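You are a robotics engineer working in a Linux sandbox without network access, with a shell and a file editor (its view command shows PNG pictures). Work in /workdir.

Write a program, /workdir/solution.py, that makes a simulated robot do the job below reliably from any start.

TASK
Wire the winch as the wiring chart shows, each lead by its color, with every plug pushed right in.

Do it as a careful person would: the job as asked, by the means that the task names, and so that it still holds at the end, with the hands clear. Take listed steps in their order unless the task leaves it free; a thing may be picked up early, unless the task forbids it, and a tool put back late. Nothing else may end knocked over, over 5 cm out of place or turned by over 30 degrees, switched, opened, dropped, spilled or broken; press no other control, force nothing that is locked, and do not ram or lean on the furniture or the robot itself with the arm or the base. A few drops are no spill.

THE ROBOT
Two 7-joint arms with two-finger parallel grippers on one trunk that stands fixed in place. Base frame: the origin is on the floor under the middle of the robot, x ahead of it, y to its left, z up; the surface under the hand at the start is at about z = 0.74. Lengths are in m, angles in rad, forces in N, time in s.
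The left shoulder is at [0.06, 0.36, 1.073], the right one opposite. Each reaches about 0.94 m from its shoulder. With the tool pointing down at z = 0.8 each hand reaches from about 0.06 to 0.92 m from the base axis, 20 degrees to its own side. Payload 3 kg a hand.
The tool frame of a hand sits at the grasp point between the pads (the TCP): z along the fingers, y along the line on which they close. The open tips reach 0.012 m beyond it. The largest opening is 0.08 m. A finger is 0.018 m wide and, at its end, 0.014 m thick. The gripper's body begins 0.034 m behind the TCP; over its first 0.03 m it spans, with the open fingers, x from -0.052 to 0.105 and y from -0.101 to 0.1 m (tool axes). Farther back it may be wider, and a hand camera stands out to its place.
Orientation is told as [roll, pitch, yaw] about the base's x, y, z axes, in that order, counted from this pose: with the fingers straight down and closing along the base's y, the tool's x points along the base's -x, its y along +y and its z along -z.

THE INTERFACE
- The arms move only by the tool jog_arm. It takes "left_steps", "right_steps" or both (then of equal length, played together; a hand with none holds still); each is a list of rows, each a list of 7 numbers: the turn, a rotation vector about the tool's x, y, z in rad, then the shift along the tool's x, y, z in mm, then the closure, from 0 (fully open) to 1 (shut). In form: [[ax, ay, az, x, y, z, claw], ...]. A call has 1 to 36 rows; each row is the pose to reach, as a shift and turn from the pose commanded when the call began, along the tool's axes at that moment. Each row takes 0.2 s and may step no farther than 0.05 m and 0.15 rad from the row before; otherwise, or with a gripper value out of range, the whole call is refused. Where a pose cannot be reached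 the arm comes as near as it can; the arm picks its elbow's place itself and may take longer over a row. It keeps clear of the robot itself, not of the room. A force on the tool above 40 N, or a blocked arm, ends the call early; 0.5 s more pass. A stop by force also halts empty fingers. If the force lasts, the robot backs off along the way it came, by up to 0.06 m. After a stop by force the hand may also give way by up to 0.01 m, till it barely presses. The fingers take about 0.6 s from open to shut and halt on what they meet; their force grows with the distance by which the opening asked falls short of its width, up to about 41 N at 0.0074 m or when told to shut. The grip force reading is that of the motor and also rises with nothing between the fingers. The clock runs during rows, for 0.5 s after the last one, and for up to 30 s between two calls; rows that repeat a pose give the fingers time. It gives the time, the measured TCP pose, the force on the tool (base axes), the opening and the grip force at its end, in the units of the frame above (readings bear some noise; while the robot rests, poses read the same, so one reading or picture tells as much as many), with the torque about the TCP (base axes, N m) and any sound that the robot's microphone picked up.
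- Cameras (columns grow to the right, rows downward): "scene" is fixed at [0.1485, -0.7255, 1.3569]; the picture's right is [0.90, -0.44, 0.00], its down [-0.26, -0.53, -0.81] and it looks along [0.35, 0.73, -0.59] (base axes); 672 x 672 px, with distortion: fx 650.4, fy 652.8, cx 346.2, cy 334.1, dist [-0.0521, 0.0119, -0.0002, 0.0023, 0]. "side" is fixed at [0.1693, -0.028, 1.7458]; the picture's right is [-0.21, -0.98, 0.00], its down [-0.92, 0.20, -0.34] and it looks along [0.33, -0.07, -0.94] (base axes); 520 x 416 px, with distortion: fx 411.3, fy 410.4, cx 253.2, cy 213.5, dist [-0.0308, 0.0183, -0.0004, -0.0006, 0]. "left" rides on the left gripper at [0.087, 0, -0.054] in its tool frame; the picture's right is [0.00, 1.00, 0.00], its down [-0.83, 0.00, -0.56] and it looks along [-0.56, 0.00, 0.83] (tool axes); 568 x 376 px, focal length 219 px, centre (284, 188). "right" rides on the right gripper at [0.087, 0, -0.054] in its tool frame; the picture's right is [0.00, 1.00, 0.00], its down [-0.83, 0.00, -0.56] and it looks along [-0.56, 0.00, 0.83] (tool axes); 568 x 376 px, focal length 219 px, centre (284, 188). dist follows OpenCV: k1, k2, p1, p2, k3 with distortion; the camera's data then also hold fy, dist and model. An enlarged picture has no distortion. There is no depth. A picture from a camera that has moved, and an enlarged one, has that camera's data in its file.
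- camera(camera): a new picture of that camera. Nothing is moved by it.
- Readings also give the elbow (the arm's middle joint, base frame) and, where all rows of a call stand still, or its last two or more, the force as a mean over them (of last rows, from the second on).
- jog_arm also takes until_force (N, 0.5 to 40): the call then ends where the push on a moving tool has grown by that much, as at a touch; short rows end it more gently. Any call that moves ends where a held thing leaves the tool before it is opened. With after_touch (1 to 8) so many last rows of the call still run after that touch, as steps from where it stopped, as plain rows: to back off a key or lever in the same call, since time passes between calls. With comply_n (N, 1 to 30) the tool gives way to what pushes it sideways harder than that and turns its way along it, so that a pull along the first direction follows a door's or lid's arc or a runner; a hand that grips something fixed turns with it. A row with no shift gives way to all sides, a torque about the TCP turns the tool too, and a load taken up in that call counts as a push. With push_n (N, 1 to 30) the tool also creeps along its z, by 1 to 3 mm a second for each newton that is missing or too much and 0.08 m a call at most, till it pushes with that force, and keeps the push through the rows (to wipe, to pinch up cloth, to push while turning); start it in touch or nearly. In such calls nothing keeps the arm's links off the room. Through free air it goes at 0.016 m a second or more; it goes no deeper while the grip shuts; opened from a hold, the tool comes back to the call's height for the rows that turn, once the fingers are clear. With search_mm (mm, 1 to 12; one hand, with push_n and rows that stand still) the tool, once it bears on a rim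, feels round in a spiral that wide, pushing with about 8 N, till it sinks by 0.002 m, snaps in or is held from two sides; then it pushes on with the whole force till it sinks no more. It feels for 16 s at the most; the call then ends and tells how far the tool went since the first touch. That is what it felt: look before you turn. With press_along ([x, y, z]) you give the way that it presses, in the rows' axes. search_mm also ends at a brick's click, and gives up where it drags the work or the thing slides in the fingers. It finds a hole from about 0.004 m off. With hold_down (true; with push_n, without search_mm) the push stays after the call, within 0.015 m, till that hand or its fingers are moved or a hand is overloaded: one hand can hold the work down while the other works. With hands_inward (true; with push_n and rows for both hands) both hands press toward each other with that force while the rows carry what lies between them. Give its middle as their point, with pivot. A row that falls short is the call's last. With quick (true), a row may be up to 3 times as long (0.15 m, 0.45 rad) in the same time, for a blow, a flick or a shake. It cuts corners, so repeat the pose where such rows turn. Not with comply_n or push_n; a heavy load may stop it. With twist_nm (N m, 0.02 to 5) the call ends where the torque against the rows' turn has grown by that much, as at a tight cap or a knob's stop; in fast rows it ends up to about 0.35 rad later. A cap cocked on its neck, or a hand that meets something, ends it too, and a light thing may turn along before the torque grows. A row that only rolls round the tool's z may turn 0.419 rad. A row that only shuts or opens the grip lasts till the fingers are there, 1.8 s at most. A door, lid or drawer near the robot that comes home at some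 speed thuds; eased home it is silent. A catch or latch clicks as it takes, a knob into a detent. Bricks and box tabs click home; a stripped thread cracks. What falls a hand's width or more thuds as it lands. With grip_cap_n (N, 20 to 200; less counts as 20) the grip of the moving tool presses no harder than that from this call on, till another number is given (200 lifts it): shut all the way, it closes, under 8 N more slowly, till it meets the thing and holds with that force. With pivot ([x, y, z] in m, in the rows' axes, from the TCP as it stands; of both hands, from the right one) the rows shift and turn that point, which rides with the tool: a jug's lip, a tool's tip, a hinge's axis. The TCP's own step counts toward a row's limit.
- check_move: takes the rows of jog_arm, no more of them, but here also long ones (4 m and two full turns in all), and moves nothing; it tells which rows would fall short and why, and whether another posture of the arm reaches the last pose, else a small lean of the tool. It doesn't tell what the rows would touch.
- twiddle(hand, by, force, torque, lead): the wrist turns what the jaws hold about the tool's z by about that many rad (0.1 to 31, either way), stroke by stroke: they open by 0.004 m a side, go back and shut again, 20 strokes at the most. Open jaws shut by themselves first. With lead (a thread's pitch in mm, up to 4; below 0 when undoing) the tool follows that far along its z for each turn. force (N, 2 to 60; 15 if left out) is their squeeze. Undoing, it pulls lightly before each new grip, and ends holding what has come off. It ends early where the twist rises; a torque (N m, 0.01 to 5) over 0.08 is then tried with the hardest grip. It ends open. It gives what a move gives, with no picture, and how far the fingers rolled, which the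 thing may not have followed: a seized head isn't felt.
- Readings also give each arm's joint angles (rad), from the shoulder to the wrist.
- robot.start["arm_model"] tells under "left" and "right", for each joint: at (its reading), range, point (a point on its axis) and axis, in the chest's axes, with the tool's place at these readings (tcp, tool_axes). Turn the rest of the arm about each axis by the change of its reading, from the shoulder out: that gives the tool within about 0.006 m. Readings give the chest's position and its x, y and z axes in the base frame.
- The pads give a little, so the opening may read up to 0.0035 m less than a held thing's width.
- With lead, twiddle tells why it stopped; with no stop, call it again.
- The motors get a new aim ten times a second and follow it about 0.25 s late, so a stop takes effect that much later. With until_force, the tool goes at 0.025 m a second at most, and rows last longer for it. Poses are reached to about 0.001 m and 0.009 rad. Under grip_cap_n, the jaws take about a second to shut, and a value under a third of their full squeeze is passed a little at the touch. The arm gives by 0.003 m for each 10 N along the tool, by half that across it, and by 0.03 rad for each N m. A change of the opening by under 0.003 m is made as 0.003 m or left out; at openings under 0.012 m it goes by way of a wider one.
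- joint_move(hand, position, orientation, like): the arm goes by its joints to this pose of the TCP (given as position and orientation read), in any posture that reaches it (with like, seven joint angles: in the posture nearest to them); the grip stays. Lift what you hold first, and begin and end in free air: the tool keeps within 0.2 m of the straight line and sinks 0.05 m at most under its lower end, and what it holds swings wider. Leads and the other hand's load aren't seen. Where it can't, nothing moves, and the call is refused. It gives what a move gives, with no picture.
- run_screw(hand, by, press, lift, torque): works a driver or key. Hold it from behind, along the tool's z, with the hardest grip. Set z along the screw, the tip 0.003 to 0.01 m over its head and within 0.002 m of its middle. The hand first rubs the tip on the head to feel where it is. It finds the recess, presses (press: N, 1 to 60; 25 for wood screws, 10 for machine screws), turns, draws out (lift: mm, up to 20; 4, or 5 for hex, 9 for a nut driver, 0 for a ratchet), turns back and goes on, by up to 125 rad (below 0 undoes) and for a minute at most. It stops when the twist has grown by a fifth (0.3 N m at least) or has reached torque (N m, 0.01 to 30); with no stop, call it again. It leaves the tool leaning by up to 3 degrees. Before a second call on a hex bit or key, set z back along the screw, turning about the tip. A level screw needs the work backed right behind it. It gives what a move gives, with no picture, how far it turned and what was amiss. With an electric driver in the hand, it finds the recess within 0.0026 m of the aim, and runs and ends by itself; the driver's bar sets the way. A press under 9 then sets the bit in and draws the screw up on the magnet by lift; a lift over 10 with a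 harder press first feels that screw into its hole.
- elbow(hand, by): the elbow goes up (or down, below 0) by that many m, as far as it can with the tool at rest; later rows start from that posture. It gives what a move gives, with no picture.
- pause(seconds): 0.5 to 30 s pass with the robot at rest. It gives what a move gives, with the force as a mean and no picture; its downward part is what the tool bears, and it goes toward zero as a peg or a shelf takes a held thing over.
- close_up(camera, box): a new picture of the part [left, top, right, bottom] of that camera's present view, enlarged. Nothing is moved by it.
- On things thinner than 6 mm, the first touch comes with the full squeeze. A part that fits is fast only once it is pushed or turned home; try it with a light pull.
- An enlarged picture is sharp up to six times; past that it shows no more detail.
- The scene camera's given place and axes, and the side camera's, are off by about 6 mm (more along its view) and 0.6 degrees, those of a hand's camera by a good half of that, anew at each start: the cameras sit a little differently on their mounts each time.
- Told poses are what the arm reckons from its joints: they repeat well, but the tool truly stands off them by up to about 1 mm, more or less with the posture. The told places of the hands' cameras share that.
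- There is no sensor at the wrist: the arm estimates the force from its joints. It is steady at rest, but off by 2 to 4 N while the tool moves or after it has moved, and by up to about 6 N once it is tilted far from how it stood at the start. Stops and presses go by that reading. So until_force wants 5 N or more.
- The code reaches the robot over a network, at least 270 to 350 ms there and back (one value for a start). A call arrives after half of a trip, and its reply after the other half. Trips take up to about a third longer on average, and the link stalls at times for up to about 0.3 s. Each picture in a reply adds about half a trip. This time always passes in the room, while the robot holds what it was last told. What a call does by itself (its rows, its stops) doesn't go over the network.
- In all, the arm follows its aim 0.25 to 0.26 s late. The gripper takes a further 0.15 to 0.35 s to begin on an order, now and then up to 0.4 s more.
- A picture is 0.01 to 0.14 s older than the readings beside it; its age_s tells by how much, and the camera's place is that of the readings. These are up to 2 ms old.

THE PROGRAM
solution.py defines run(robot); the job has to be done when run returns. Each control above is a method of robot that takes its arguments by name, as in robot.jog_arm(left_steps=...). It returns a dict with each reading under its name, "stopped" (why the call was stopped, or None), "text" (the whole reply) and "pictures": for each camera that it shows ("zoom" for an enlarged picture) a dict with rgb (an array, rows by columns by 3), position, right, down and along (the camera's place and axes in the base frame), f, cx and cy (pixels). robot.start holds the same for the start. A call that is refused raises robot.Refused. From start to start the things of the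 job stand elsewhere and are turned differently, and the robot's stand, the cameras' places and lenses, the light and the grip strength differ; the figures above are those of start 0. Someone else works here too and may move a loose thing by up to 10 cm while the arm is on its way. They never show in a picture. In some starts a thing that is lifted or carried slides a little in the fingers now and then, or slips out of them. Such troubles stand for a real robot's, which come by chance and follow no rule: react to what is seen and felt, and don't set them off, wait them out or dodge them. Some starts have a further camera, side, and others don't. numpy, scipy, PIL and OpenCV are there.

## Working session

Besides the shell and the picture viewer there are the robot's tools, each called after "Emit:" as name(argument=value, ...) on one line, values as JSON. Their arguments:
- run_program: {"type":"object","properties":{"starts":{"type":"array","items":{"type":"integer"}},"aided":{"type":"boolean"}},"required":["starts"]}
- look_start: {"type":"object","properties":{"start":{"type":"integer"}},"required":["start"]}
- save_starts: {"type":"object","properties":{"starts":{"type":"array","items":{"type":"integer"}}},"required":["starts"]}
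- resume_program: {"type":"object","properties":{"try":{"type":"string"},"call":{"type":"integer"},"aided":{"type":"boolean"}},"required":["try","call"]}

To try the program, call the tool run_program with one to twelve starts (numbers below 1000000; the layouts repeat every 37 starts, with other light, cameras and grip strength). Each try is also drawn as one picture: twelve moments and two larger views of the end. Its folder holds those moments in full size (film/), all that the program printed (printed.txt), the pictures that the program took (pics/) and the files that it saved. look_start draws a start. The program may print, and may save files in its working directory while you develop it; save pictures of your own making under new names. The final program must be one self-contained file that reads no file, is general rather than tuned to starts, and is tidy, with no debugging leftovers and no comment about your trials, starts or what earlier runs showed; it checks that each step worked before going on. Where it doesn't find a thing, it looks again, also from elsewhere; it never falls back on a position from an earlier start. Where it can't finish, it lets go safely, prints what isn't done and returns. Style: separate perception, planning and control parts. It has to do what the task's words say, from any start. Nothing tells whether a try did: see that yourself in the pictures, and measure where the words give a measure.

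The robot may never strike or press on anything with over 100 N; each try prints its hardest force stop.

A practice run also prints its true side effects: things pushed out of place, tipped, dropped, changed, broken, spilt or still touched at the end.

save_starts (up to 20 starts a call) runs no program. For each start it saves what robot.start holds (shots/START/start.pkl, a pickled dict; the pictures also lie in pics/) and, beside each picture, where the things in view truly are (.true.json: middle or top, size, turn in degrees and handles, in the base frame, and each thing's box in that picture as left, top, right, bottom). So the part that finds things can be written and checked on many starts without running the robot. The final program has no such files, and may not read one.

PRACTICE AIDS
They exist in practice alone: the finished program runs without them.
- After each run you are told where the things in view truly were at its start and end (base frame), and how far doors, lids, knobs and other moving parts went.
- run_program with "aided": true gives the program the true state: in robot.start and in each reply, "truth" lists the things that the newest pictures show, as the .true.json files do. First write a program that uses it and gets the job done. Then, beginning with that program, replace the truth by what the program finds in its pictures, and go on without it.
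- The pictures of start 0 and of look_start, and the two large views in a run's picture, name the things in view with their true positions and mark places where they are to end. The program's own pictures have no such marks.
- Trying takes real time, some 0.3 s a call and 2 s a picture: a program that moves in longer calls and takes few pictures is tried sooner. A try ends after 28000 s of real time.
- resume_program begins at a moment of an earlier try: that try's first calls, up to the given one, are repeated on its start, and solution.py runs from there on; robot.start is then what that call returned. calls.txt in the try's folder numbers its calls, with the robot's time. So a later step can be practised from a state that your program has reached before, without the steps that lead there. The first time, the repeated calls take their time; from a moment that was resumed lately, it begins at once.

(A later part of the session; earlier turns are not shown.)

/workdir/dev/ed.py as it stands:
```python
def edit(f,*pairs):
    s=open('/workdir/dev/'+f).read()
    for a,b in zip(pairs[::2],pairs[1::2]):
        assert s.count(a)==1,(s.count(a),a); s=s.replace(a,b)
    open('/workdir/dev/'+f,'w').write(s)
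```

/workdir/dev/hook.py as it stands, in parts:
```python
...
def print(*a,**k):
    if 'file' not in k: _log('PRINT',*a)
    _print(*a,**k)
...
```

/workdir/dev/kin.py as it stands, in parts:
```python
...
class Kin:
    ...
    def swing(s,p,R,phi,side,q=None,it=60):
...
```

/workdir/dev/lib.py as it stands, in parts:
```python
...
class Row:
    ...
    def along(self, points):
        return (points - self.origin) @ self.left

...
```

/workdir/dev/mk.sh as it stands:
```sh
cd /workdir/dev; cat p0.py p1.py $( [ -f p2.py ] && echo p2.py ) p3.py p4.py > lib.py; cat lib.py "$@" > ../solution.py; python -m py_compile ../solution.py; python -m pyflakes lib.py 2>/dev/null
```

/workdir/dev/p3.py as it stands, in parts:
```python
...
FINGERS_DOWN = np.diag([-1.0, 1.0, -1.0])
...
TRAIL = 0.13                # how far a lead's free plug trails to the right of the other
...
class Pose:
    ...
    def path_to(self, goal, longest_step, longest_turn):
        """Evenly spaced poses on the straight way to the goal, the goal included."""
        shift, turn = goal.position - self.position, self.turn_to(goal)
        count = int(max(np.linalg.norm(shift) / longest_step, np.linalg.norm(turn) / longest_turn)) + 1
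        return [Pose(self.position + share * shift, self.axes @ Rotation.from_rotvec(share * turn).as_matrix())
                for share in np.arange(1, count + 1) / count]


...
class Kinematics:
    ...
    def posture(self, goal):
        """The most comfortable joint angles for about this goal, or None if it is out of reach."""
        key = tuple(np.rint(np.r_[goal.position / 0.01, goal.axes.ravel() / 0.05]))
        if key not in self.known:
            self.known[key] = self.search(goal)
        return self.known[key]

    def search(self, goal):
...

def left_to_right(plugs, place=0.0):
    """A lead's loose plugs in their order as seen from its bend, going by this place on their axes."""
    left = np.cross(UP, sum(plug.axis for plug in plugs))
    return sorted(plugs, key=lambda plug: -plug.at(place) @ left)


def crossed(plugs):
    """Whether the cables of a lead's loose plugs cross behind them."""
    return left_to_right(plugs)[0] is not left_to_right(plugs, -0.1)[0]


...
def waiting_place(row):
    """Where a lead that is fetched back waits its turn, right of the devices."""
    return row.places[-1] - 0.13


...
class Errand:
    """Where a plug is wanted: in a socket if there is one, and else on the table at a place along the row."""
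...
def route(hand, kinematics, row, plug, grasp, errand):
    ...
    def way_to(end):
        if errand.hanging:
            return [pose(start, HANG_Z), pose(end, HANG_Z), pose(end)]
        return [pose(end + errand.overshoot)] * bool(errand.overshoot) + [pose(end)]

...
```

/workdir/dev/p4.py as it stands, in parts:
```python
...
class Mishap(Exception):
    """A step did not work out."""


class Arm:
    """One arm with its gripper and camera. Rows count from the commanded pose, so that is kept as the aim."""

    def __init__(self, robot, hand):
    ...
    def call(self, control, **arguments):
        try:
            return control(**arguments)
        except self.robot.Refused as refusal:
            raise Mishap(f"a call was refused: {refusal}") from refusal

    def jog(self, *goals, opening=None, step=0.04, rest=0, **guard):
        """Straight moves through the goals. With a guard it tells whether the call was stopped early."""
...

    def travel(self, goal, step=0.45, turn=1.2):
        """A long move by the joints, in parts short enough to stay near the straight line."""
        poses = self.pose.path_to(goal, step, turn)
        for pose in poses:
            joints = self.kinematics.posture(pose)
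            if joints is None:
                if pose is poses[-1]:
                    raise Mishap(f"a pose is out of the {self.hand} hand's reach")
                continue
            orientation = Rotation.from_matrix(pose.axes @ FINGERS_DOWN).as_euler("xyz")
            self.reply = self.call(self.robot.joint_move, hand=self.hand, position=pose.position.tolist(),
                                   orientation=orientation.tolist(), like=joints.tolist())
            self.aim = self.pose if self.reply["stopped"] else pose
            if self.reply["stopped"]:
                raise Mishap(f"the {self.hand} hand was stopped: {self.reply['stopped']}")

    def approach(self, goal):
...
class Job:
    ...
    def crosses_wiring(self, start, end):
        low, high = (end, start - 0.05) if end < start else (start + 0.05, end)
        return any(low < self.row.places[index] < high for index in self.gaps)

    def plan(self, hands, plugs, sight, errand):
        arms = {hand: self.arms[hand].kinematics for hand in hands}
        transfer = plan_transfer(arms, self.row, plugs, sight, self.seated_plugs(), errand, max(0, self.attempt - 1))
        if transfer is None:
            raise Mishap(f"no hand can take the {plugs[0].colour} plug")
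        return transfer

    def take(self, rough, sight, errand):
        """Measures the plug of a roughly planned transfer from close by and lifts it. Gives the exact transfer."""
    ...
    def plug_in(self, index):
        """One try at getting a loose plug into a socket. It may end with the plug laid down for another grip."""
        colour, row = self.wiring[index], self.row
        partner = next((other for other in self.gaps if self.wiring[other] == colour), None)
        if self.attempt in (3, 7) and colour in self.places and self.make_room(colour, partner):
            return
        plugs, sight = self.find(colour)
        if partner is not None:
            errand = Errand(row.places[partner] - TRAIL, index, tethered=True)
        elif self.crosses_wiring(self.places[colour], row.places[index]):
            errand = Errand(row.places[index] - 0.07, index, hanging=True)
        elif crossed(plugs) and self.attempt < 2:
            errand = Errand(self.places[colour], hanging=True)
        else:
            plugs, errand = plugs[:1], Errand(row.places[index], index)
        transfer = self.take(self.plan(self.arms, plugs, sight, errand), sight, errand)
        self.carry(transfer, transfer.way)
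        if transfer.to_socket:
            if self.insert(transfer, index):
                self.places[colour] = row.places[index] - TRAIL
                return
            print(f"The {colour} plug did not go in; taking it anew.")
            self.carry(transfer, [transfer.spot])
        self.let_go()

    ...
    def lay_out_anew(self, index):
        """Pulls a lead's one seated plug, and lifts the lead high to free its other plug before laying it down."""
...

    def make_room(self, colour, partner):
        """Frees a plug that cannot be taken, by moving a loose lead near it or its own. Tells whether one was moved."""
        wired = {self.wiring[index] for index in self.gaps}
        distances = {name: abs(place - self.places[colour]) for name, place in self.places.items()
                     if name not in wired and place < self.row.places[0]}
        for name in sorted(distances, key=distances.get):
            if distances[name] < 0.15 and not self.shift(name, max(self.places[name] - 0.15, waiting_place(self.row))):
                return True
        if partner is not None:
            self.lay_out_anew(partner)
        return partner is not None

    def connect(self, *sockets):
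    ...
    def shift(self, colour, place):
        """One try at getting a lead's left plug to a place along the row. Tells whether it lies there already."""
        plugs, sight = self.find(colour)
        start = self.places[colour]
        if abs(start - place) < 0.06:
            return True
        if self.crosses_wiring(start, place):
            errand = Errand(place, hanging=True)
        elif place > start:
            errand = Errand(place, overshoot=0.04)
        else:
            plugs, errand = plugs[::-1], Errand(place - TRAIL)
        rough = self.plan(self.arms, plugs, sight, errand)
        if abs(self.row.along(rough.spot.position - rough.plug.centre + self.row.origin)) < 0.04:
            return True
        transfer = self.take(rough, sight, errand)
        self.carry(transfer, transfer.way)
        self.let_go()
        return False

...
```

View /workdir/v/s.png

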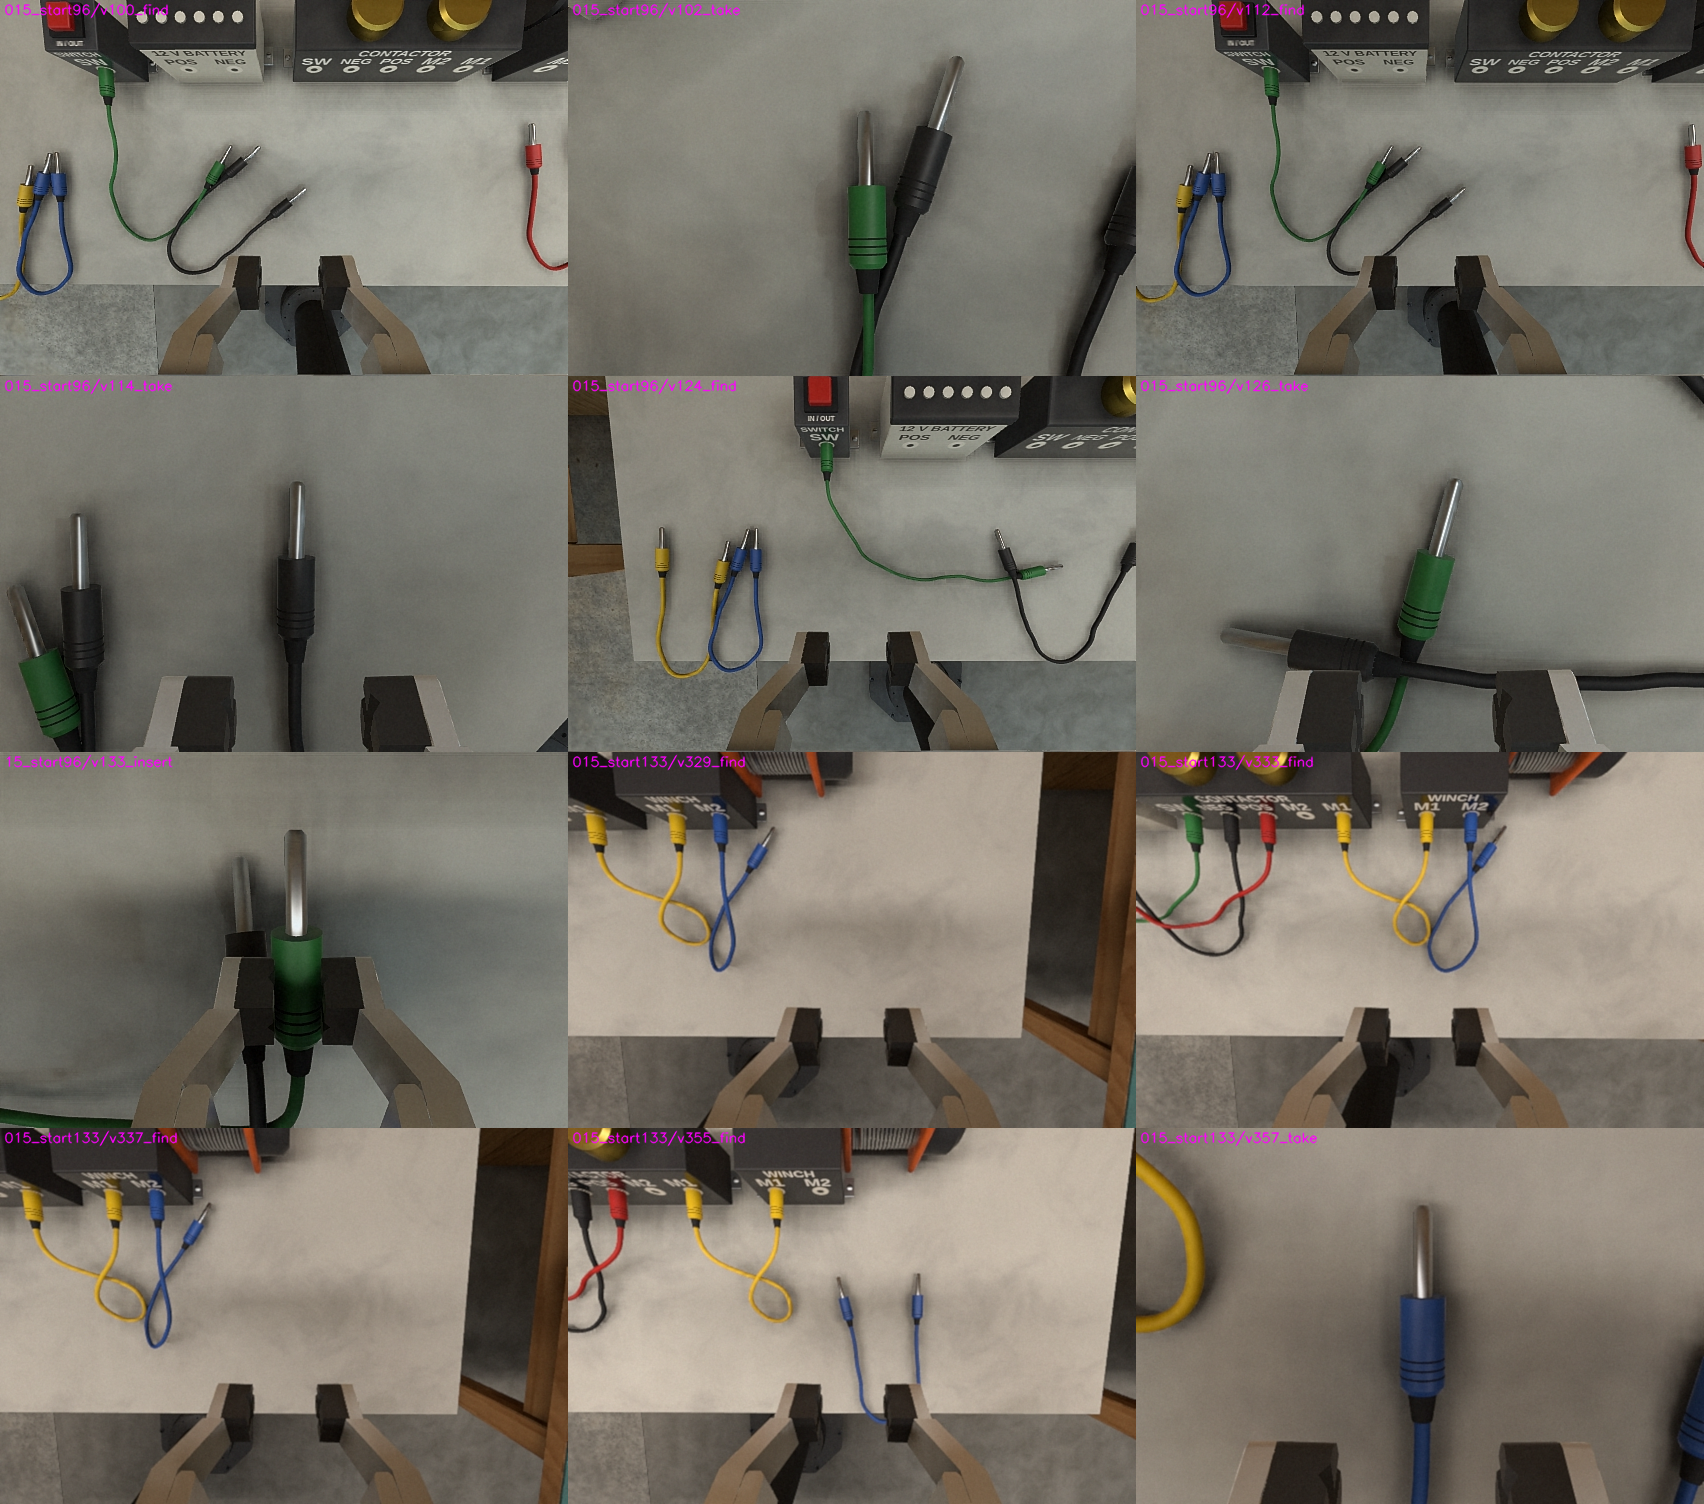

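```bash
cd /workdir/dev && python - <<'E'
from ed import edit
edit('p3.py',
'''def left_to_right(plugs, place=0.0):
    """A lead's loose plugs in their order as seen from its bend, going by this place on their axes."""''',
'''def left_to_right(plugs, place=-0.1):
    """A lead's loose plugs in their order as seen from its bend, going by a place on the cables behind them."""''',
"left_to_right(plugs, -0.1)[0]","left_to_right(plugs, 0.0)[0]",
'''    if errand.hanging:
        plugs = sorted(plugs, key=lambda plug: abs(row.along(plug.centre)))     # away from the table's ends
''','')
edit('p4.py',
'''    """A step did not work out."""
''','''    """A step did not work out."""


class Refusal(Mishap):
    """A move could not be made, and nothing has moved."""
''',
'''raise Mishap(f"a call was refused''','''raise Refusal(f"a call was refused''',
'''    def travel(self, goal, step=0.45, turn=1.2):
        """A long move by the joints, in parts short enough to stay near the straight line."""
        poses = self.pose.path_to(goal, step, turn)
        for pose in poses:
            joints = self.kinematics.posture(pose)
            if joints is None:
                if pose is poses[-1]:
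                    raise Mishap(f"a pose is out of the {self.hand} hand's reach")
                continue
            orientation = Rotation.from_matrix(pose.axes @ FINGERS_DOWN).as_euler("xyz")
            self.reply = self.call(self.robot.joint_move, hand=self.hand, position=pose.position.tolist(),
                                   orientation=orientation.tolist(), like=joints.tolist())
            self.aim = self.pose if self.reply["stopped"] else pose
            if self.reply["stopped"]:
                raise Mishap(f"the {self.hand} hand was stopped: {self.reply['stopped']}")
''','''    def swing(self, goal):
        """One move by the joints."""
        joints = self.kinematics.posture(goal)
        if joints is None:
            raise Refusal(f"a pose is out of the {self.hand} hand's reach")
        orientation = Rotation.from_matrix(goal.axes @ FINGERS_DOWN).as_euler("xyz")
        self.reply = self.call(self.robot.joint_move, hand=self.hand, position=goal.position.tolist(),
                               orientation=orientation.tolist(), like=joints.tolist())
        self.aim = self.pose if self.reply["stopped"] else goal
        if self.reply["stopped"]:
            raise Mishap(f"the {self.hand} hand was stopped: {self.reply['stopped']}")

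    def travel(self, goal, step=0.45, turn=1.2):
        """A long move by the joints, in parts short enough to stay near the straight line; else straight along it."""
        for pose in self.pose.path_to(goal, step, turn)[:-1]:
            with suppress(Refusal):
                self.swing(pose)
        try:
            self.swing(goal)
        except Refusal:
            self.jog(goal)
''',
'''        if self.attempt in (3, 7) and colour in self.places and self.make_room(colour, partner):
''','''        if self.attempt in (3, 7) and colour in self.places and self.make_room(index, partner):
''',
'''            errand = Errand(row.places[index] - 0.07, index, hanging=True)
        elif crossed(plugs) and self.attempt < 2:
            errand = Errand(self.places[colour], hanging=True)
        else:
            plugs, errand = plugs[:1], Errand(row.places[index], index)
        transfer = self.take(self.plan(self.arms, plugs, sight, errand), sight, errand)
''','''            errand = Errand(row.places[index] - 0.07, index, hanging=True)
        elif crossed(plugs) and self.attempt < 2:
            errand = Errand(self.places[colour], hanging=True)
        else:
            errand = Errand(row.places[index], index)
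        if errand.socket is not None:
            plugs = plugs[:1]       # taken by its right plug, a lead would trail to the left, under the wired ones
        transfer = self.take(self.plan(self.arms, plugs, sight, errand), sight, errand)
''',
'''    def make_room(self, colour, partner):
        """Frees a plug that cannot be taken, by moving a loose lead near it or its own. Tells whether one was moved."""
        wired = {self.wiring[index] for index in self.gaps}
        distances = {name: abs(place - self.places[colour]) for name, place in self.places.items()
                     if name not in wired and place < self.row.places[0]}
        for name in sorted(distances, key=distances.get):
            if distances[name] < 0.15 and not self.shift(name, max(self.places[name] - 0.15, waiting_place(self.row))):
                return True
        if partner is not None:
            self.lay_out_anew(partner)
        return partner is not None
''','''    def draw_aside(self, colour, at_least_to=np.inf):
        """Moves a loose lead some way to the right, if there is room. Tells whether it was moved."""
        return not self.shift(colour, max(min(self.places[colour] - 0.15, at_least_to), waiting_place(self.row)))

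    def make_room(self, index, partner):
        """Frees a plug that cannot be taken, by moving its own lead or a loose one near it. Tells whether it did."""
        colour, wired = self.wiring[index], {self.wiring[other] for other in self.gaps}
        if partner is None:
            return self.draw_aside(colour, self.row.places[index])
        near = [name for name, place in self.places.items()
                if name not in wired and place < self.row.places[0] and abs(place - self.places[colour]) < 0.15]
        if not any(map(self.draw_aside, near)):
            self.lay_out_anew(partner)
        return True
''',
'''        if self.crosses_wiring(start, place):
            errand = Errand(place, hanging=True)
        elif place > start:
            errand = Errand(place, overshoot=0.04)
        else:
            plugs, errand = plugs[::-1], Errand(place - TRAIL)
''','''        hanging = self.crosses_wiring(start, place)
        if place > start:
            errand = Errand(place, hanging=hanging, overshoot=0.04)
        else:
            plugs, errand = plugs[::-1], Errand(place - TRAIL, hanging=hanging)
''')
E
sh mk.sh hook.py; python -c "import lib"; sed -i "s/elif 'passed its limit' in l or 'left the' in l or 'thud' in l or ('first touch' in l and 'snap' not in l): print(re.sub(r' q \\\\\[.\*?\\\\\] real \\\\d+','',l)\[:330\])/XX/" lg.py; cat > lg.py <<'E'
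import sys,re,glob
for d in sorted(glob.glob('/workdir/runs/'+sys.argv[1])):
    L=open(d+'/log.txt').read().split('\n'); print('==',d[14:],L[-2][:60]); n='';last=None
    for l in L:
        m=re.match(r'(\d+) ',l)
        if m: n=m[1]
        if 'PRINT' in l: print(f' [{n} '+('SLIP' if 'left the tool' in l else l.replace('PRINT ','').replace('Trying again: ','')[:48])+']',end='')
        elif 'REFUSED' in l: print(f' [{n} REFUSED]',end='')
        elif 'Error' in l: print(n,l[:170])
        elif 'passed its limit' in l: print(f' [{n} {l.split()[1]} LIMIT]',end='')
        elif 'thud' in l: print(f' [{n} thud]',end='')
        elif 'first touch' in l and 'snap' not in l: print(f' [{n} NOSNAP]',end='')
        elif 'plan_transfer' in l and len(sys.argv)>2:
            k=re.search(r'<T (\w)\w+ sock=(\w)\w+ open=(\S+) lean=(\S+) back=(\S+) ahead=(\w)\w+ (\w+) h=(\S+) skew=(\S+)',l)
            if last=='measure' and k: print(f' {n}{k[1]}:{k[7][:3]}{k[8]}'+(f',sk{k[9]}' if k[9] not in('0','-0') else '')+(f',L{k[4][:4]}' if k[4]!='0.5' else '')+(f',b{float(k[5])*1000:.0f}' if k[5]!='0.016' else '')+(',behind' if k[6]=='F' else '')+('*' if k[2]=='F' else ''),end='')
        if l.startswith('    '): last='measure' if 'measure_plug' in l else None
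    print()
E
python lg.py '015*' v
```

```text
== 015_start109 real total 1409
 28l:yel1* 45l:blu-2* 62l:gre-32 80l:gre-78 100r:bla7 116r:bla-64 134r:red2 [148 no hand can take the red plug.] [152 no hand can take the red plug.] [156 no hand can take the red plug.] [158 Laying the red lead out anew.] 176r:red-6 194l:red-65,L0.65 211l:blu-21* 231r:blu7* [235 SLIP] 241r:blu15* 257l:yel-18 285r:yel38 [287 something lies in the fingers' way to the yellow] 293r:yel39,b21 [295 something lies in the fingers' way to the yellow] 301r:yel38,b21 [303 something lies in the fingers' way to the yellow] [305 Laying the yellow lead out anew.] 323r:yel30 339r:yel-54,L0.65 355r:blu41 372r:blu-74 [410 All plugs are home.]
== 015_start133 real total 1562
 27l:yel8* 44l:blu14,b4* 61l:gre34 78l:gre-57,b50* 90l:gre-32,b50* 102l:gre-33,b50* [104 jog16 LIMIT] 114l:bla-49* 129l:gre-75,L0.65,b12 148r:bla-52 166l:bla10,L0.84,b21 186r:red9 204l:red-67 222l:blu-32,sk-57,L0.0,b17,behind* 243r:blu4,L0.55,b4* 256r:blu43* 272l:yel11 298r:yel51 314r:blu3,sk-14,L0.48,b24 [329 no hand can take the blue plug.] [333 no hand can take the blue plug.] [337 no hand can take the blue plug.] [339 Laying the blue lead out anew.] 357r:blu15 373r:blu-59,L0.65 [412 All plugs are home.]
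== 015_start146 real total 1150
 42l:yel1* 59l:blu-2* 76l:gre-32 94l:gre-77 114r:bla7 130r:bla-63 148r:red2* [152 SLIP] 158r:red-4,b4* 174r:red16 192l:red-88 209l:blu-24* 229r:blu4* [231 jog16 LIMIT] 245l:yel-22 274r:yel38,b21 290r:blu39 307r:blu-73 [345 All plugs are home.]
== 015_start76 real total 33
 [15 REFUSED] [15 Stopping: a call was refused: it found no way th] [18 REFUSED] [18 Not done: green in socket 1 from the left, red i]
== 015_start78 real total 1065
 28l:yel5* 45l:blu25* 62l:gre-6 80l:gre-72 100r:bla-25 118l:bla-59 136r:red-6,L0.8 155l:red-67 172l:blu-25* 193r:blu5* 209l:yel-24 235r:yel69 [239 SLIP] 246r:yel80 263r:blu42 280r:blu-74 [318 All plugs are home.]
== 015_start96 real total 1679
 27l:yel8* 44l:blu15,b4* 61l:gre34 78l:gre-62,b50* 90l:gre-34,b50* 102l:gre-30,b50* 114l:bla-50* 126l:gre-76,sk14,b15 144r:bla-56 165l:bla7,L0.85 185r:red9 203l:red-65 220l:blu-3,L0.56,b65* 241r:blu-4,sk-14,L0.59,b7* 254r:blu39,sk14,L0.0,b7* 270l:yel-14 299r:yel40,sk14,b24 [301 something lies in the fingers' way to the yellow] 307r:yel40,b21 [309 something lies in the fingers' way to the yellow] 317r:yel40,b21 [319 something lies in the fingers' way to the yellow] [321 Laying the yellow lead out anew.] 339r:yel37 355r:yel-53,L0.65 371r:blu0,sk29,b10* 388r:blu1* 404r:blu-1 420r:blu-72,sk43,L0.69,b26 [459 All plugs are home.]
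```

Emit:
run_program(starts=[76,79,80,82,83,84,85,86,87,88,89,90], aided=true)

```text
start 76: the program ran to its end; ended at 611 s after 304 calls; force stops 0; side effects: none; picture: runs/016_start76/film.png
truly, at the start (base frame, m): green winch lead middle [0.56, 0.063, 0.743]; green bullet plug middle [0.674, 0.099, 0.747], turned -88.0 degrees; green bullet plug middle [0.677, 0.035, 0.747], turned -88.0 degrees; red winch lead middle [0.52, -0.206, 0.744]; red bullet plug middle [0.626, -0.151, 0.747], turned -78.0 degrees; red bullet plug middle [0.639, -0.214, 0.747], turned -78.0 degrees; black winch lead middle [0.55, -0.034, 0.744]; black bullet plug middle [0.669, -0.04, 0.747], turned -108.0 degrees; black bullet plug middle [0.649, -0.1, 0.747], turned -108.0 degrees; yellow winch lead middle [0.565, 0.348, 0.744]; yellow bullet plug middle [0.675, 0.395, 0.747], turned -83.0 degrees; yellow bullet plug middle [0.683, 0.331, 0.747], turned -83.0 degrees; blue winch lead middle [0.521, 0.185, 0.744]; blue bullet plug middle [0.634, 0.223, 0.747], turned -87.0 degrees; blue bullet plug middle [0.638, 0.159, 0.747], turned -87.0 degrees
truly, at the end (base frame, m): green winch lead middle [0.646, 0.323, 0.765]; green bullet plug middle [0.734, 0.445, 0.782], turned -90.0 degrees; green bullet plug middle [0.734, 0.19, 0.782], turned -90.0 degrees; red winch lead middle [0.645, 0.228, 0.763]; red bullet plug middle [0.734, 0.1, 0.782], turned -91.0 degrees; red bullet plug middle [0.734, 0.343, 0.782], turned -90.0 degrees; black winch lead middle [0.655, 0.239, 0.771]; black bullet plug middle [0.734, 0.145, 0.782], turned -91.0 degrees; black bullet plug middle [0.734, 0.287, 0.782], turned -90.0 degrees; yellow winch lead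 middle [0.622, -0.038, 0.764]; yellow bullet plug middle [0.734, 0.01, 0.782], turned -90.0 degrees; yellow bullet plug middle [0.734, -0.089, 0.782], turned -90.0 degrees; blue winch lead middle [0.641, -0.035, 0.773]; blue bullet plug middle [0.734, -0.141, 0.782], turned -90.0 degrees; blue bullet plug middle [0.734, 0.055, 0.782], turned -90.0 degrees
All plugs are home.

start 79: the program ran to its end; ended at 633 s after 303 calls; force stops 0; side effects: none; picture: runs/016_start79/film.png
truly, at the start (base frame, m): green winch lead middle [0.574, 0.101, 0.743]; green bullet plug middle [0.682, 0.152, 0.747], turned -80.0 degrees; green bullet plug middle [0.693, 0.089, 0.747], turned -81.0 degrees; red winch lead middle [0.544, -0.201, 0.744]; red bullet plug middle [0.645, -0.136, 0.747], turned -73.0 degrees; red bullet plug middle [0.664, -0.198, 0.747], turned -73.0 degrees; black winch lead middle [0.562, 0.04, 0.746]; black bullet plug middle [0.666, -0.014, 0.747], turned -131.0 degrees; black bullet plug middle [0.639, -0.048, 0.747], turned -125.0 degrees; yellow winch lead middle [0.52, 0.418, 0.744]; yellow bullet plug middle [0.638, 0.437, 0.747], turned -97.0 degrees; yellow bullet plug middle [0.63, 0.373, 0.747], turned -97.0 degrees; blue winch lead middle [0.597, 0.283, 0.744]; blue bullet plug middle [0.716, 0.278, 0.747], turned -108.0 degrees; blue bullet plug middle [0.696, 0.217, 0.747], turned -108.0 degrees
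truly, at the end (base frame, m): green winch lead middle [0.695, 0.32, 0.765]; green bullet plug middle [0.784, 0.445, 0.782], turned -90.0 degrees; green bullet plug middle [0.784, 0.19, 0.782], turned -90.0 degrees; red winch lead middle [0.694, 0.227, 0.764]; red bullet plug middle [0.784, 0.1, 0.782], turned -91.0 degrees; red bullet plug middle [0.784, 0.343, 0.782], turned -89.0 degrees; black winch lead middle [0.705, 0.237, 0.77]; black bullet plug middle [0.784, 0.145, 0.782], turned -91.0 degrees; black bullet plug middle [0.784, 0.287, 0.782], turned -89.0 degrees; yellow winch lead middle [0.672, -0.037, 0.763]; yellow bullet plug middle [0.784, 0.01, 0.782], turned -90.0 degrees; yellow bullet plug middle [0.784, -0.089, 0.782], turned -90.0 degrees; blue winch lead middle [0.688, -0.035, 0.772]; blue bullet plug middle [0.784, -0.141, 0.782], turned -91.0 degrees; blue bullet plug middle [0.784, 0.055, 0.782], turned -90.0 degrees
All plugs are home.

start 80: the program ran to its end; ended at 661 s after 307 calls; force stops 1, the hardest at 40 N; side effects: none; picture: runs/016_start80/film.png
truly, at the start (base frame, m): green winch lead middle [0.59, 0.0, 0.743]; green bullet plug middle [0.711, 0.021, 0.747], turned -95.0 degrees; green bullet plug middle [0.7, -0.041, 0.747], turned -95.0 degrees; red winch lead middle [0.631, -0.327, 0.744]; red bullet plug middle [0.75, -0.308, 0.747], turned -97.0 degrees; red bullet plug middle [0.742, -0.372, 0.747], turned -97.0 degrees; black winch lead middle [0.594, -0.122, 0.744]; black bullet plug middle [0.709, -0.148, 0.747], turned -117.0 degrees; black bullet plug middle [0.689, -0.193, 0.747], turned -113.0 degrees; yellow winch lead middle [0.6, 0.345, 0.744]; yellow bullet plug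 middle [0.716, 0.316, 0.747], turned -120.0 degrees; yellow bullet plug middle [0.685, 0.26, 0.747], turned -120.0 degrees; blue winch lead middle [0.571, 0.128, 0.744]; blue bullet plug middle [0.684, 0.168, 0.747], turned -86.0 degrees; blue bullet plug middle [0.688, 0.104, 0.747], turned -86.0 degrees
truly, at the end (base frame, m): green winch lead middle [0.695, 0.221, 0.765]; green bullet plug middle [0.784, 0.345, 0.782], turned -90.0 degrees; green bullet plug middle [0.784, 0.09, 0.782], turned -90.0 degrees; red winch lead middle [0.694, 0.127, 0.764]; red bullet plug middle [0.784, 0.0, 0.782], turned -91.0 degrees; red bullet plug middle [0.784, 0.243, 0.782], turned -89.0 degrees; black winch lead middle [0.704, 0.137, 0.771]; black bullet plug middle [0.784, 0.045, 0.782], turned -91.0 degrees; black bullet plug middle [0.784, 0.187, 0.782], turned -90.0 degrees; yellow winch lead middle [0.672, -0.138, 0.762]; yellow bullet plug middle [0.784, -0.09, 0.782], turned -90.0 degrees; yellow bullet plug middle [0.784, -0.189, 0.782], turned -90.0 degrees; blue winch lead middle [0.688, -0.135, 0.771]; blue bullet plug middle [0.784, -0.241, 0.782], turned -91.0 degrees; blue bullet plug middle [0.784, -0.045, 0.782], turned -90.0 degrees
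All plugs are home.

start 82: the program ran to its end; ended at 616 s after 300 calls; force stops 0; side effects: none; picture: runs/016_start82/film.png
truly, at the start (base frame, m): green winch lead middle [0.548, 0.133, 0.743]; green bullet plug middle [0.658, 0.181, 0.747], turned -82.0 degrees; green bullet plug middle [0.667, 0.118, 0.747], turned -82.0 degrees; red winch lead middle [0.508, -0.162, 0.744]; red bullet plug middle [0.628, -0.159, 0.747], turned -104.0 degrees; red bullet plug middle [0.612, -0.221, 0.747], turned -104.0 degrees; black winch lead middle [0.507, 0.03, 0.744]; black bullet plug middle [0.626, 0.044, 0.747], turned -99.0 degrees; black bullet plug middle [0.617, -0.02, 0.747], turned -99.0 degrees; yellow winch lead middle [0.456, 0.326, 0.746]; yellow bullet plug middle [0.541, 0.418, 0.747], turned -55.0 degrees; yellow bullet plug middle [0.563, 0.361, 0.748], turned -55.0 degrees; blue winch lead middle [0.497, 0.256, 0.746]; blue bullet plug middle [0.608, 0.285, 0.748], turned -92.0 degrees; blue bullet plug middle [0.615, 0.226, 0.747], turned -91.0 degrees
truly, at the end (base frame, m): green winch lead middle [0.645, 0.322, 0.764]; green bullet plug middle [0.734, 0.445, 0.782], turned -90.0 degrees; green bullet plug middle [0.734, 0.19, 0.782], turned -90.0 degrees; red winch lead middle [0.644, 0.227, 0.763]; red bullet plug middle [0.734, 0.1, 0.782], turned -91.0 degrees; red bullet plug middle [0.734, 0.343, 0.782], turned -89.0 degrees; black winch lead middle [0.654, 0.237, 0.771]; black bullet plug middle [0.734, 0.145, 0.782], turned -91.0 degrees; black bullet plug middle [0.734, 0.287, 0.782], turned -90.0 degrees; yellow winch lead middle [0.622, -0.038, 0.762]; yellow bullet plug middle [0.734, 0.01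, 0.782], turned -90.0 degrees; yellow bullet plug middle [0.734, -0.089, 0.782], turned -90.0 degrees; blue winch lead middle [0.639, -0.035, 0.772]; blue bullet plug middle [0.734, -0.141, 0.782], turned -91.0 degrees; blue bullet plug middle [0.734, 0.055, 0.782], turned -90.0 degrees
All plugs are home.

start 83: the program ran to its end; ended at 601 s after 299 calls; force stops 0; side effects: none; picture: runs/016_start83/film.png
truly, at the start (base frame, m): green winch lead middle [0.517, 0.162, 0.743]; green bullet plug middle [0.63, 0.2, 0.747], turned -87.0 degrees; green bullet plug middle [0.634, 0.137, 0.747], turned -87.0 degrees; red winch lead middle [0.403, -0.074, 0.743]; red bullet plug middle [0.519, -0.1, 0.747], turned -118.0 degrees; red bullet plug middle [0.489, -0.156, 0.747], turned -118.0 degrees; black winch lead middle [0.504, -0.037, 0.744]; black bullet plug middle [0.608, 0.002, 0.747], turned -74.0 degrees; black bullet plug middle [0.625, -0.06, 0.747], turned -74.0 degrees; yellow winch lead middle [0.517, 0.511, 0.744]; yellow bullet plug middle [0.637, 0.514, 0.747], turned -104.0 degrees; yellow bullet plug middle [0.622, 0.452, 0.747], turned -104.0 degrees; blue winch lead middle [0.459, 0.334, 0.744]; blue bullet plug middle [0.578, 0.346, 0.747], turned -100.0 degrees; blue bullet plug middle [0.567, 0.282, 0.747], turned -100.0 degrees
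truly, at the end (base frame, m): green winch lead middle [0.606, 0.368, 0.768]; green bullet plug middle [0.684, 0.495, 0.782], turned -90.0 degrees; green bullet plug middle [0.684, 0.24, 0.782], turned -90.0 degrees; red winch lead middle [0.596, 0.275, 0.766]; red bullet plug middle [0.684, 0.15, 0.782], turned -91.0 degrees; red bullet plug middle [0.684, 0.393, 0.782], turned -90.0 degrees; black winch lead middle [0.639, 0.302, 0.764]; black bullet plug middle [0.684, 0.195, 0.782], turned -90.0 degrees; black bullet plug middle [0.684, 0.337, 0.782], turned -90.0 degrees; yellow winch lead middle [0.572, 0.013, 0.764]; yellow bullet plug middle [0.684, 0.06, 0.782], turned -90.0 degrees; yellow bullet plug middle [0.684, -0.039, 0.782], turned -91.0 degrees; blue winch lead middle [0.59, 0.015, 0.772]; blue bullet plug middle [0.684, -0.091, 0.782], turned -91.0 degrees; blue bullet plug middle [0.684, 0.105, 0.782], turned -90.0 degrees
All plugs are home.

start 84: the program ran to its end; ended at 643 s after 298 calls; force stops 0; side effects: none; picture: runs/016_start84/film.png
truly, at the start (base frame, m): green winch lead middle [0.545, 0.139, 0.743]; green bullet plug middle [0.66, 0.172, 0.747], turned -90.0 degrees; green bullet plug middle [0.661, 0.108, 0.747], turned -90.0 degrees; red winch lead middle [0.56, -0.131, 0.746]; red bullet plug middle [0.683, -0.145, 0.747], turned -109.0 degrees; red bullet plug middle [0.653, -0.199, 0.747], turned -110.0 degrees; black winch lead middle [0.554, -0.081, 0.745]; black bullet plug middle [0.652, -0.014, 0.747], turned -70.0 degrees; black bullet plug middle [0.668, -0.056, 0.748], turned -63.0 degrees; yellow winch lead middle [0.558, 0.432, 0.744]; yellow bullet plug middle [0.678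, 0.435, 0.747], turned -104.0 degrees; yellow bullet plug middle [0.662, 0.373, 0.747], turned -104.0 degrees; blue winch lead middle [0.553, 0.238, 0.744]; blue bullet plug middle [0.665, 0.278, 0.747], turned -86.0 degrees; blue bullet plug middle [0.67, 0.215, 0.747], turned -86.0 degrees
truly, at the end (base frame, m): green winch lead middle [0.645, 0.37, 0.764]; green bullet plug middle [0.734, 0.495, 0.782], turned -90.0 degrees; green bullet plug middle [0.734, 0.24, 0.782], turned -90.0 degrees; red winch lead middle [0.651, 0.278, 0.764]; red bullet plug middle [0.734, 0.15, 0.782], turned -91.0 degrees; red bullet plug middle [0.734, 0.393, 0.782], turned -90.0 degrees; black winch lead middle [0.641, 0.274, 0.768]; black bullet plug middle [0.734, 0.195, 0.782], turned -91.0 degrees; black bullet plug middle [0.734, 0.337, 0.782], turned -89.0 degrees; yellow winch lead middle [0.622, 0.012, 0.763]; yellow bullet plug middle [0.734, 0.06, 0.782], turned -90.0 degrees; yellow bullet plug middle [0.734, -0.039, 0.782], turned -91.0 degrees; blue winch lead middle [0.639, 0.015, 0.772]; blue bullet plug middle [0.734, -0.091, 0.782], turned -91.0 degrees; blue bullet plug middle [0.734, 0.105, 0.782], turned -90.0 degrees
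All plugs are home.

start 85: the program ran to its end; ended at 611 s after 291 calls; force stops 0; side effects: none; picture: runs/016_start85/film.png
truly, at the start (base frame, m): green winch lead middle [0.559, 0.025, 0.743]; green bullet plug middle [0.676, 0.053, 0.747], turned -92.0 degrees; green bullet plug middle [0.674, -0.011, 0.747], turned -92.0 degrees; red winch lead middle [0.463, -0.303, 0.744]; red bullet plug middle [0.569, -0.247, 0.747], turned -78.0 degrees; red bullet plug middle [0.582, -0.31, 0.747], turned -78.0 degrees; black winch lead middle [0.534, -0.077, 0.744]; black bullet plug middle [0.644, -0.123, 0.747], turned -128.0 degrees; black bullet plug middle [0.605, -0.173, 0.747], turned -128.0 degrees; yellow winch lead middle [0.554, 0.305, 0.746]; yellow bullet plug middle [0.655, 0.368, 0.747], turned -72.0 degrees; yellow bullet plug middle [0.669, 0.322, 0.748], turned -68.0 degrees; blue winch lead middle [0.543, 0.225, 0.747]; blue bullet plug middle [0.657, 0.21, 0.747], turned -114.0 degrees; blue bullet plug middle [0.64, 0.149, 0.747], turned -114.0 degrees
truly, at the end (base frame, m): green winch lead middle [0.645, 0.221, 0.765]; green bullet plug middle [0.734, 0.345, 0.782], turned -90.0 degrees; green bullet plug middle [0.734, 0.09, 0.782], turned -90.0 degrees; red winch lead middle [0.644, 0.127, 0.764]; red bullet plug middle [0.734, 0.0, 0.782], turned -91.0 degrees; red bullet plug middle [0.734, 0.243, 0.782], turned -89.0 degrees; black winch lead middle [0.654, 0.137, 0.771]; black bullet plug middle [0.734, 0.045, 0.782], turned -91.0 degrees; black bullet plug middle [0.734, 0.187, 0.782], turned -89.0 degrees; yellow winch lead middle [0.622, -0.138, 0.763]; yellow bullet plug middle [0.734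, -0.09, 0.782], turned -90.0 degrees; yellow bullet plug middle [0.734, -0.189, 0.782], turned -90.0 degrees; blue winch lead middle [0.639, -0.135, 0.772]; blue bullet plug middle [0.734, -0.241, 0.782], turned -91.0 degrees; blue bullet plug middle [0.734, -0.045, 0.782], turned -90.0 degrees
All plugs are home.

start 86: the program ran to its end; ended at 707 s after 333 calls; force stops 1, the hardest at 40 N; side effects: none; picture: runs/016_start86/film.png
truly, at the start (base frame, m): green winch lead middle [0.475, 0.103, 0.743]; green bullet plug middle [0.595, 0.107, 0.747], turned -104.0 degrees; green bullet plug middle [0.58, 0.044, 0.747], turned -104.0 degrees; red winch lead middle [0.541, -0.363, 0.744]; red bullet plug middle [0.611, -0.266, 0.747], turned -51.0 degrees; red bullet plug middle [0.651, -0.316, 0.747], turned -51.0 degrees; black winch lead middle [0.477, -0.106, 0.744]; black bullet plug middle [0.597, -0.103, 0.747], turned -104.0 degrees; black bullet plug middle [0.581, -0.165, 0.747], turned -104.0 degrees; yellow winch lead middle [0.425, 0.301, 0.744]; yellow bullet plug middle [0.54, 0.333, 0.747], turned -90.0 degrees; yellow bullet plug middle [0.54, 0.269, 0.747], turned -90.0 degrees; blue winch lead middle [0.493, 0.206, 0.744]; blue bullet plug middle [0.609, 0.238, 0.747], turned -90.0 degrees; blue bullet plug middle [0.609, 0.174, 0.747], turned -90.0 degrees
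truly, at the end (base frame, m): green winch lead middle [0.595, 0.272, 0.765]; green bullet plug middle [0.684, 0.395, 0.782], turned -90.0 degrees; green bullet plug middle [0.684, 0.14, 0.782], turned -90.0 degrees; red winch lead middle [0.594, 0.178, 0.763]; red bullet plug middle [0.684, 0.05, 0.782], turned -91.0 degrees; red bullet plug middle [0.684, 0.293, 0.782], turned -90.0 degrees; black winch lead middle [0.605, 0.188, 0.771]; black bullet plug middle [0.684, 0.095, 0.782], turned -91.0 degrees; black bullet plug middle [0.684, 0.237, 0.782], turned -90.0 degrees; yellow winch lead middle [0.572, -0.087, 0.763]; yellow bullet plug middle [0.684, -0.04, 0.782], turned -90.0 degrees; yellow bullet plug middle [0.684, -0.139, 0.782], turned -91.0 degrees; blue winch lead middle [0.588, -0.085, 0.772]; blue bullet plug middle [0.684, -0.191, 0.782], turned -91.0 degrees; blue bullet plug middle [0.684, 0.005, 0.782], turned -90.0 degrees
The black plug did not go in; taking it anew.
Trying again: the left hand was stopped: stopped (left hand): the held thing left the tool; the commanded pose is now the measured one.
All plugs are home.

start 87: the program ran to its end; ended at 646 s after 308 calls; force stops 0; side effects: none; picture: runs/016_start87/film.png
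truly, at the start (base frame, m): green winch lead middle [0.594, -0.015, 0.743]; green bullet plug middle [0.707, 0.028, 0.747], turned -83.0 degrees; green bullet plug middle [0.71, -0.036, 0.747], turned -87.0 degrees; red winch lead middle [0.546, -0.233, 0.744]; red bullet plug middle [0.665, -0.22, 0.747], turned -99.0 degrees; red bullet plug middle [0.655, -0.283, 0.747], turned -99.0 degrees; black winch lead middle [0.565, -0.099, 0.744]; black bullet plug middle [0.683, -0.101, 0.747], turned -106.0 degrees; black bullet plug middle [0.673, -0.141, 0.747], turned -97.0 degrees; yellow winch lead middle [0.513, 0.302, 0.744]; yellow bullet plug middle [0.632, 0.293, 0.747], turned -110.0 degrees; yellow bullet plug middle [0.611, 0.233, 0.747], turned -110.0 degrees; blue winch lead middle [0.586, 0.195, 0.744]; blue bullet plug middle [0.708, 0.196, 0.747], turned -108.0 degrees; blue bullet plug middle [0.688, 0.135, 0.747], turned -108.0 degrees
truly, at the end (base frame, m): green winch lead middle [0.695, 0.222, 0.765]; green bullet plug middle [0.784, 0.345, 0.782], turned -90.0 degrees; green bullet plug middle [0.784, 0.09, 0.782], turned -90.0 degrees; red winch lead middle [0.695, 0.128, 0.763]; red bullet plug middle [0.784, 0.0, 0.782], turned -91.0 degrees; red bullet plug middle [0.784, 0.243, 0.782], turned -90.0 degrees; black winch lead middle [0.705, 0.138, 0.771]; black bullet plug middle [0.784, 0.045, 0.782], turned -91.0 degrees; black bullet plug middle [0.784, 0.187, 0.782], turned -90.0 degrees; yellow winch lead middle [0.672, -0.138, 0.764]; yellow bullet plug middle [0.784, -0.09, 0.782], turned -90.0 degrees; yellow bullet plug middle [0.784, -0.189, 0.782], turned -90.0 degrees; blue winch lead middle [0.689, -0.138, 0.772];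 blue bullet plug middle [0.784, -0.241, 0.782], turned -90.0 degrees; blue bullet plug middle [0.784, -0.045, 0.782], turned -90.0 degrees
All plugs are home.

start 88: the program ran to its end; ended at 590 s after 290 calls; force stops 0; side effects: none; picture: runs/016_start88/film.png
truly, at the start (base frame, m): green winch lead middle [0.438, -0.128, 0.743]; green bullet plug middle [0.539, -0.064, 0.747], turned -73.0 degrees; green bullet plug middle [0.558, -0.124, 0.747], turned -72.0 degrees; red winch lead middle [0.47, -0.394, 0.744]; red bullet plug middle [0.557, -0.312, 0.747], turned -62.0 degrees; red bullet plug middle [0.587, -0.369, 0.747], turned -62.0 degrees; black winch lead middle [0.423, -0.17, 0.746]; black bullet plug middle [0.542, -0.186, 0.748], turned -112.0 degrees; black bullet plug middle [0.518, -0.245, 0.747], turned -114.0 degrees; yellow winch lead middle [0.377, 0.207, 0.744]; yellow bullet plug middle [0.489, 0.249, 0.747], turned -85.0 degrees; yellow bullet plug middle [0.494, 0.185, 0.747], turned -85.0 degrees; blue winch lead middle [0.466, -0.005, 0.744]; blue bullet plug middle [0.545, 0.084, 0.747], turned -57.0 degrees; blue bullet plug middle [0.58, 0.03, 0.747], turned -57.0 degrees
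truly, at the end (base frame, m): green winch lead middle [0.545, 0.171, 0.765]; green bullet plug middle [0.634, 0.295, 0.782], turned -90.0 degrees; green bullet plug middle [0.634, 0.04, 0.782], turned -90.0 degrees; red winch lead middle [0.544, 0.078, 0.764]; red bullet plug middle [0.634, -0.05, 0.782], turned -91.0 degrees; red bullet plug middle [0.634, 0.193, 0.782], turned -90.0 degrees; black winch lead middle [0.554, 0.087, 0.77]; black bullet plug middle [0.634, -0.005, 0.782], turned -91.0 degrees; black bullet plug middle [0.634, 0.137, 0.782], turned -90.0 degrees; yellow winch lead middle [0.522, -0.188, 0.763]; yellow bullet plug middle [0.634, -0.14, 0.782], turned -90.0 degrees; yellow bullet plug middle [0.634, -0.239, 0.782], turned -90.0 degrees; blue winch lead middle [0.54, -0.185, 0.772]; blue bullet plug middle [0.634, -0.291, 0.782], turned -91.0 degrees; blue bullet plug middle [0.634, -0.095, 0.782], turned -90.0 degrees
All plugs are home.

start 89: the program ran to its end; ended at 689 s after 337 calls; force stops 0; side effects: none; picture: runs/016_start89/film.png
truly, at the start (base frame, m): green winch lead middle [0.482, -0.016, 0.743]; green bullet plug middle [0.585, 0.046, 0.747], turned -75.0 degrees; green bullet plug middle [0.602, -0.016, 0.747], turned -75.0 degrees; red winch lead middle [0.451, -0.297, 0.744]; red bullet plug middle [0.57, -0.285, 0.747], turned -100.0 degrees; red bullet plug middle [0.559, -0.348, 0.747], turned -100.0 degrees; black winch lead middle [0.498, -0.117, 0.744]; black bullet plug middle [0.614, -0.146, 0.747], turned -120.0 degrees; black bullet plug middle [0.583, -0.201, 0.747], turned -120.0 degrees; yellow winch lead middle [0.397, 0.278, 0.743]; yellow bullet plug middle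 [0.508, 0.321, 0.747], turned -84.0 degrees; yellow bullet plug middle [0.515, 0.258, 0.747], turned -84.0 degrees; blue winch lead middle [0.507, 0.172, 0.744]; blue bullet plug middle [0.625, 0.158, 0.747], turned -112.0 degrees; blue bullet plug middle [0.601, 0.099, 0.747], turned -112.0 degrees
truly, at the end (base frame, m): green winch lead middle [0.595, 0.222, 0.765]; green bullet plug middle [0.684, 0.345, 0.782], turned -90.0 degrees; green bullet plug middle [0.684, 0.09, 0.782], turned -90.0 degrees; red winch lead middle [0.595, 0.128, 0.763]; red bullet plug middle [0.684, 0.0, 0.782], turned -91.0 degrees; red bullet plug middle [0.684, 0.243, 0.782], turned -90.0 degrees; black winch lead middle [0.605, 0.137, 0.771]; black bullet plug middle [0.684, 0.045, 0.782], turned -91.0 degrees; black bullet plug middle [0.684, 0.187, 0.782], turned -90.0 degrees; yellow winch lead middle [0.572, -0.137, 0.764]; yellow bullet plug middle [0.684, -0.09, 0.782], turned -90.0 degrees; yellow bullet plug middle [0.684, -0.189, 0.782], turned -90.0 degrees; blue winch lead middle [0.589, -0.135, 0.772]; blue bullet plug middle [0.684, -0.241, 0.782], turned -90.0 degrees; blue bullet plug middle [0.684, -0.045, 0.782], turned -90.0 degrees
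Trying again: the left hand fell short: stopped in row 4 (left hand): the held thing left the tool; the commanded pose is now the measured one.
Trying again: the left hand was stopped: stopped (left hand): the held thing left the tool; the commanded pose is now the measured one.
Trying again: the right hand fell short: stopped in row 4 (right hand): the held thing left the tool; the commanded pose is now the measured one.
All plugs are home.

start 90: the program ran to its end; ended at 630 s after 301 calls; force stops 0; side effects: none; picture: runs/016_start90/film.png
truly, at the start (base frame, m): green winch lead middle [0.46, -0.028, 0.743]; green bullet plug middle [0.574, 0.007, 0.747], turned -89.0 degrees; green bullet plug middle [0.576, -0.057, 0.747], turned -89.0 degrees; red winch lead middle [0.487, -0.3, 0.744]; red bullet plug middle [0.599, -0.336, 0.747], turned -122.0 degrees; red bullet plug middle [0.577, -0.373, 0.747], turned -114.0 degrees; black winch lead middle [0.483, -0.201, 0.744]; black bullet plug middle [0.593, -0.147, 0.747], turned -77.0 degrees; black bullet plug middle [0.598, -0.208, 0.747], turned -77.0 degrees; yellow winch lead middle [0.439, 0.198, 0.744]; yellow bullet plug middle [0.543, 0.257, 0.747], turned -76.0 degrees; yellow bullet plug middle [0.559, 0.195, 0.747], turned -76.0 degrees; blue winch lead middle [0.508, 0.108, 0.744]; blue bullet plug middle [0.626, 0.131, 0.747], turned -94.0 degrees; blue bullet plug middle [0.621, 0.068, 0.747], turned -94.0 degrees
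truly, at the end (base frame, m): green winch lead middle [0.596, 0.172, 0.765]; green bullet plug middle [0.684, 0.295, 0.782], turned -90.0 degrees; green bullet plug middle [0.684, 0.04, 0.782], turned -90.0 degrees; red winch lead middle [0.595, 0.078, 0.764]; red bullet plug middle [0.684, -0.05, 0.782], turned -91.0 degrees; red bullet plug middle [0.684, 0.193, 0.782], turned -90.0 degrees; black winch lead middle [0.603, 0.087, 0.771]; black bullet plug middle [0.684, -0.005, 0.782], turned -91.0 degrees; black bullet plug middle [0.684, 0.137, 0.782], turned -90.0 degrees; yellow winch lead middle [0.572, -0.188, 0.763]; yellow bullet plug middle [0.684, -0.14, 0.782], turned -90.0 degrees; yellow bullet plug middle [0.684, -0.239, 0.782], turned -90.0 degrees; blue winch lead middle [0.589, -0.185, 0.772]; blue bullet plug middle [0.684, -0.291, 0.782], turned -90.0 degrees; blue bullet plug middle [0.684, -0.095, 0.782], turned -90.0 degrees
All plugs are home.
```

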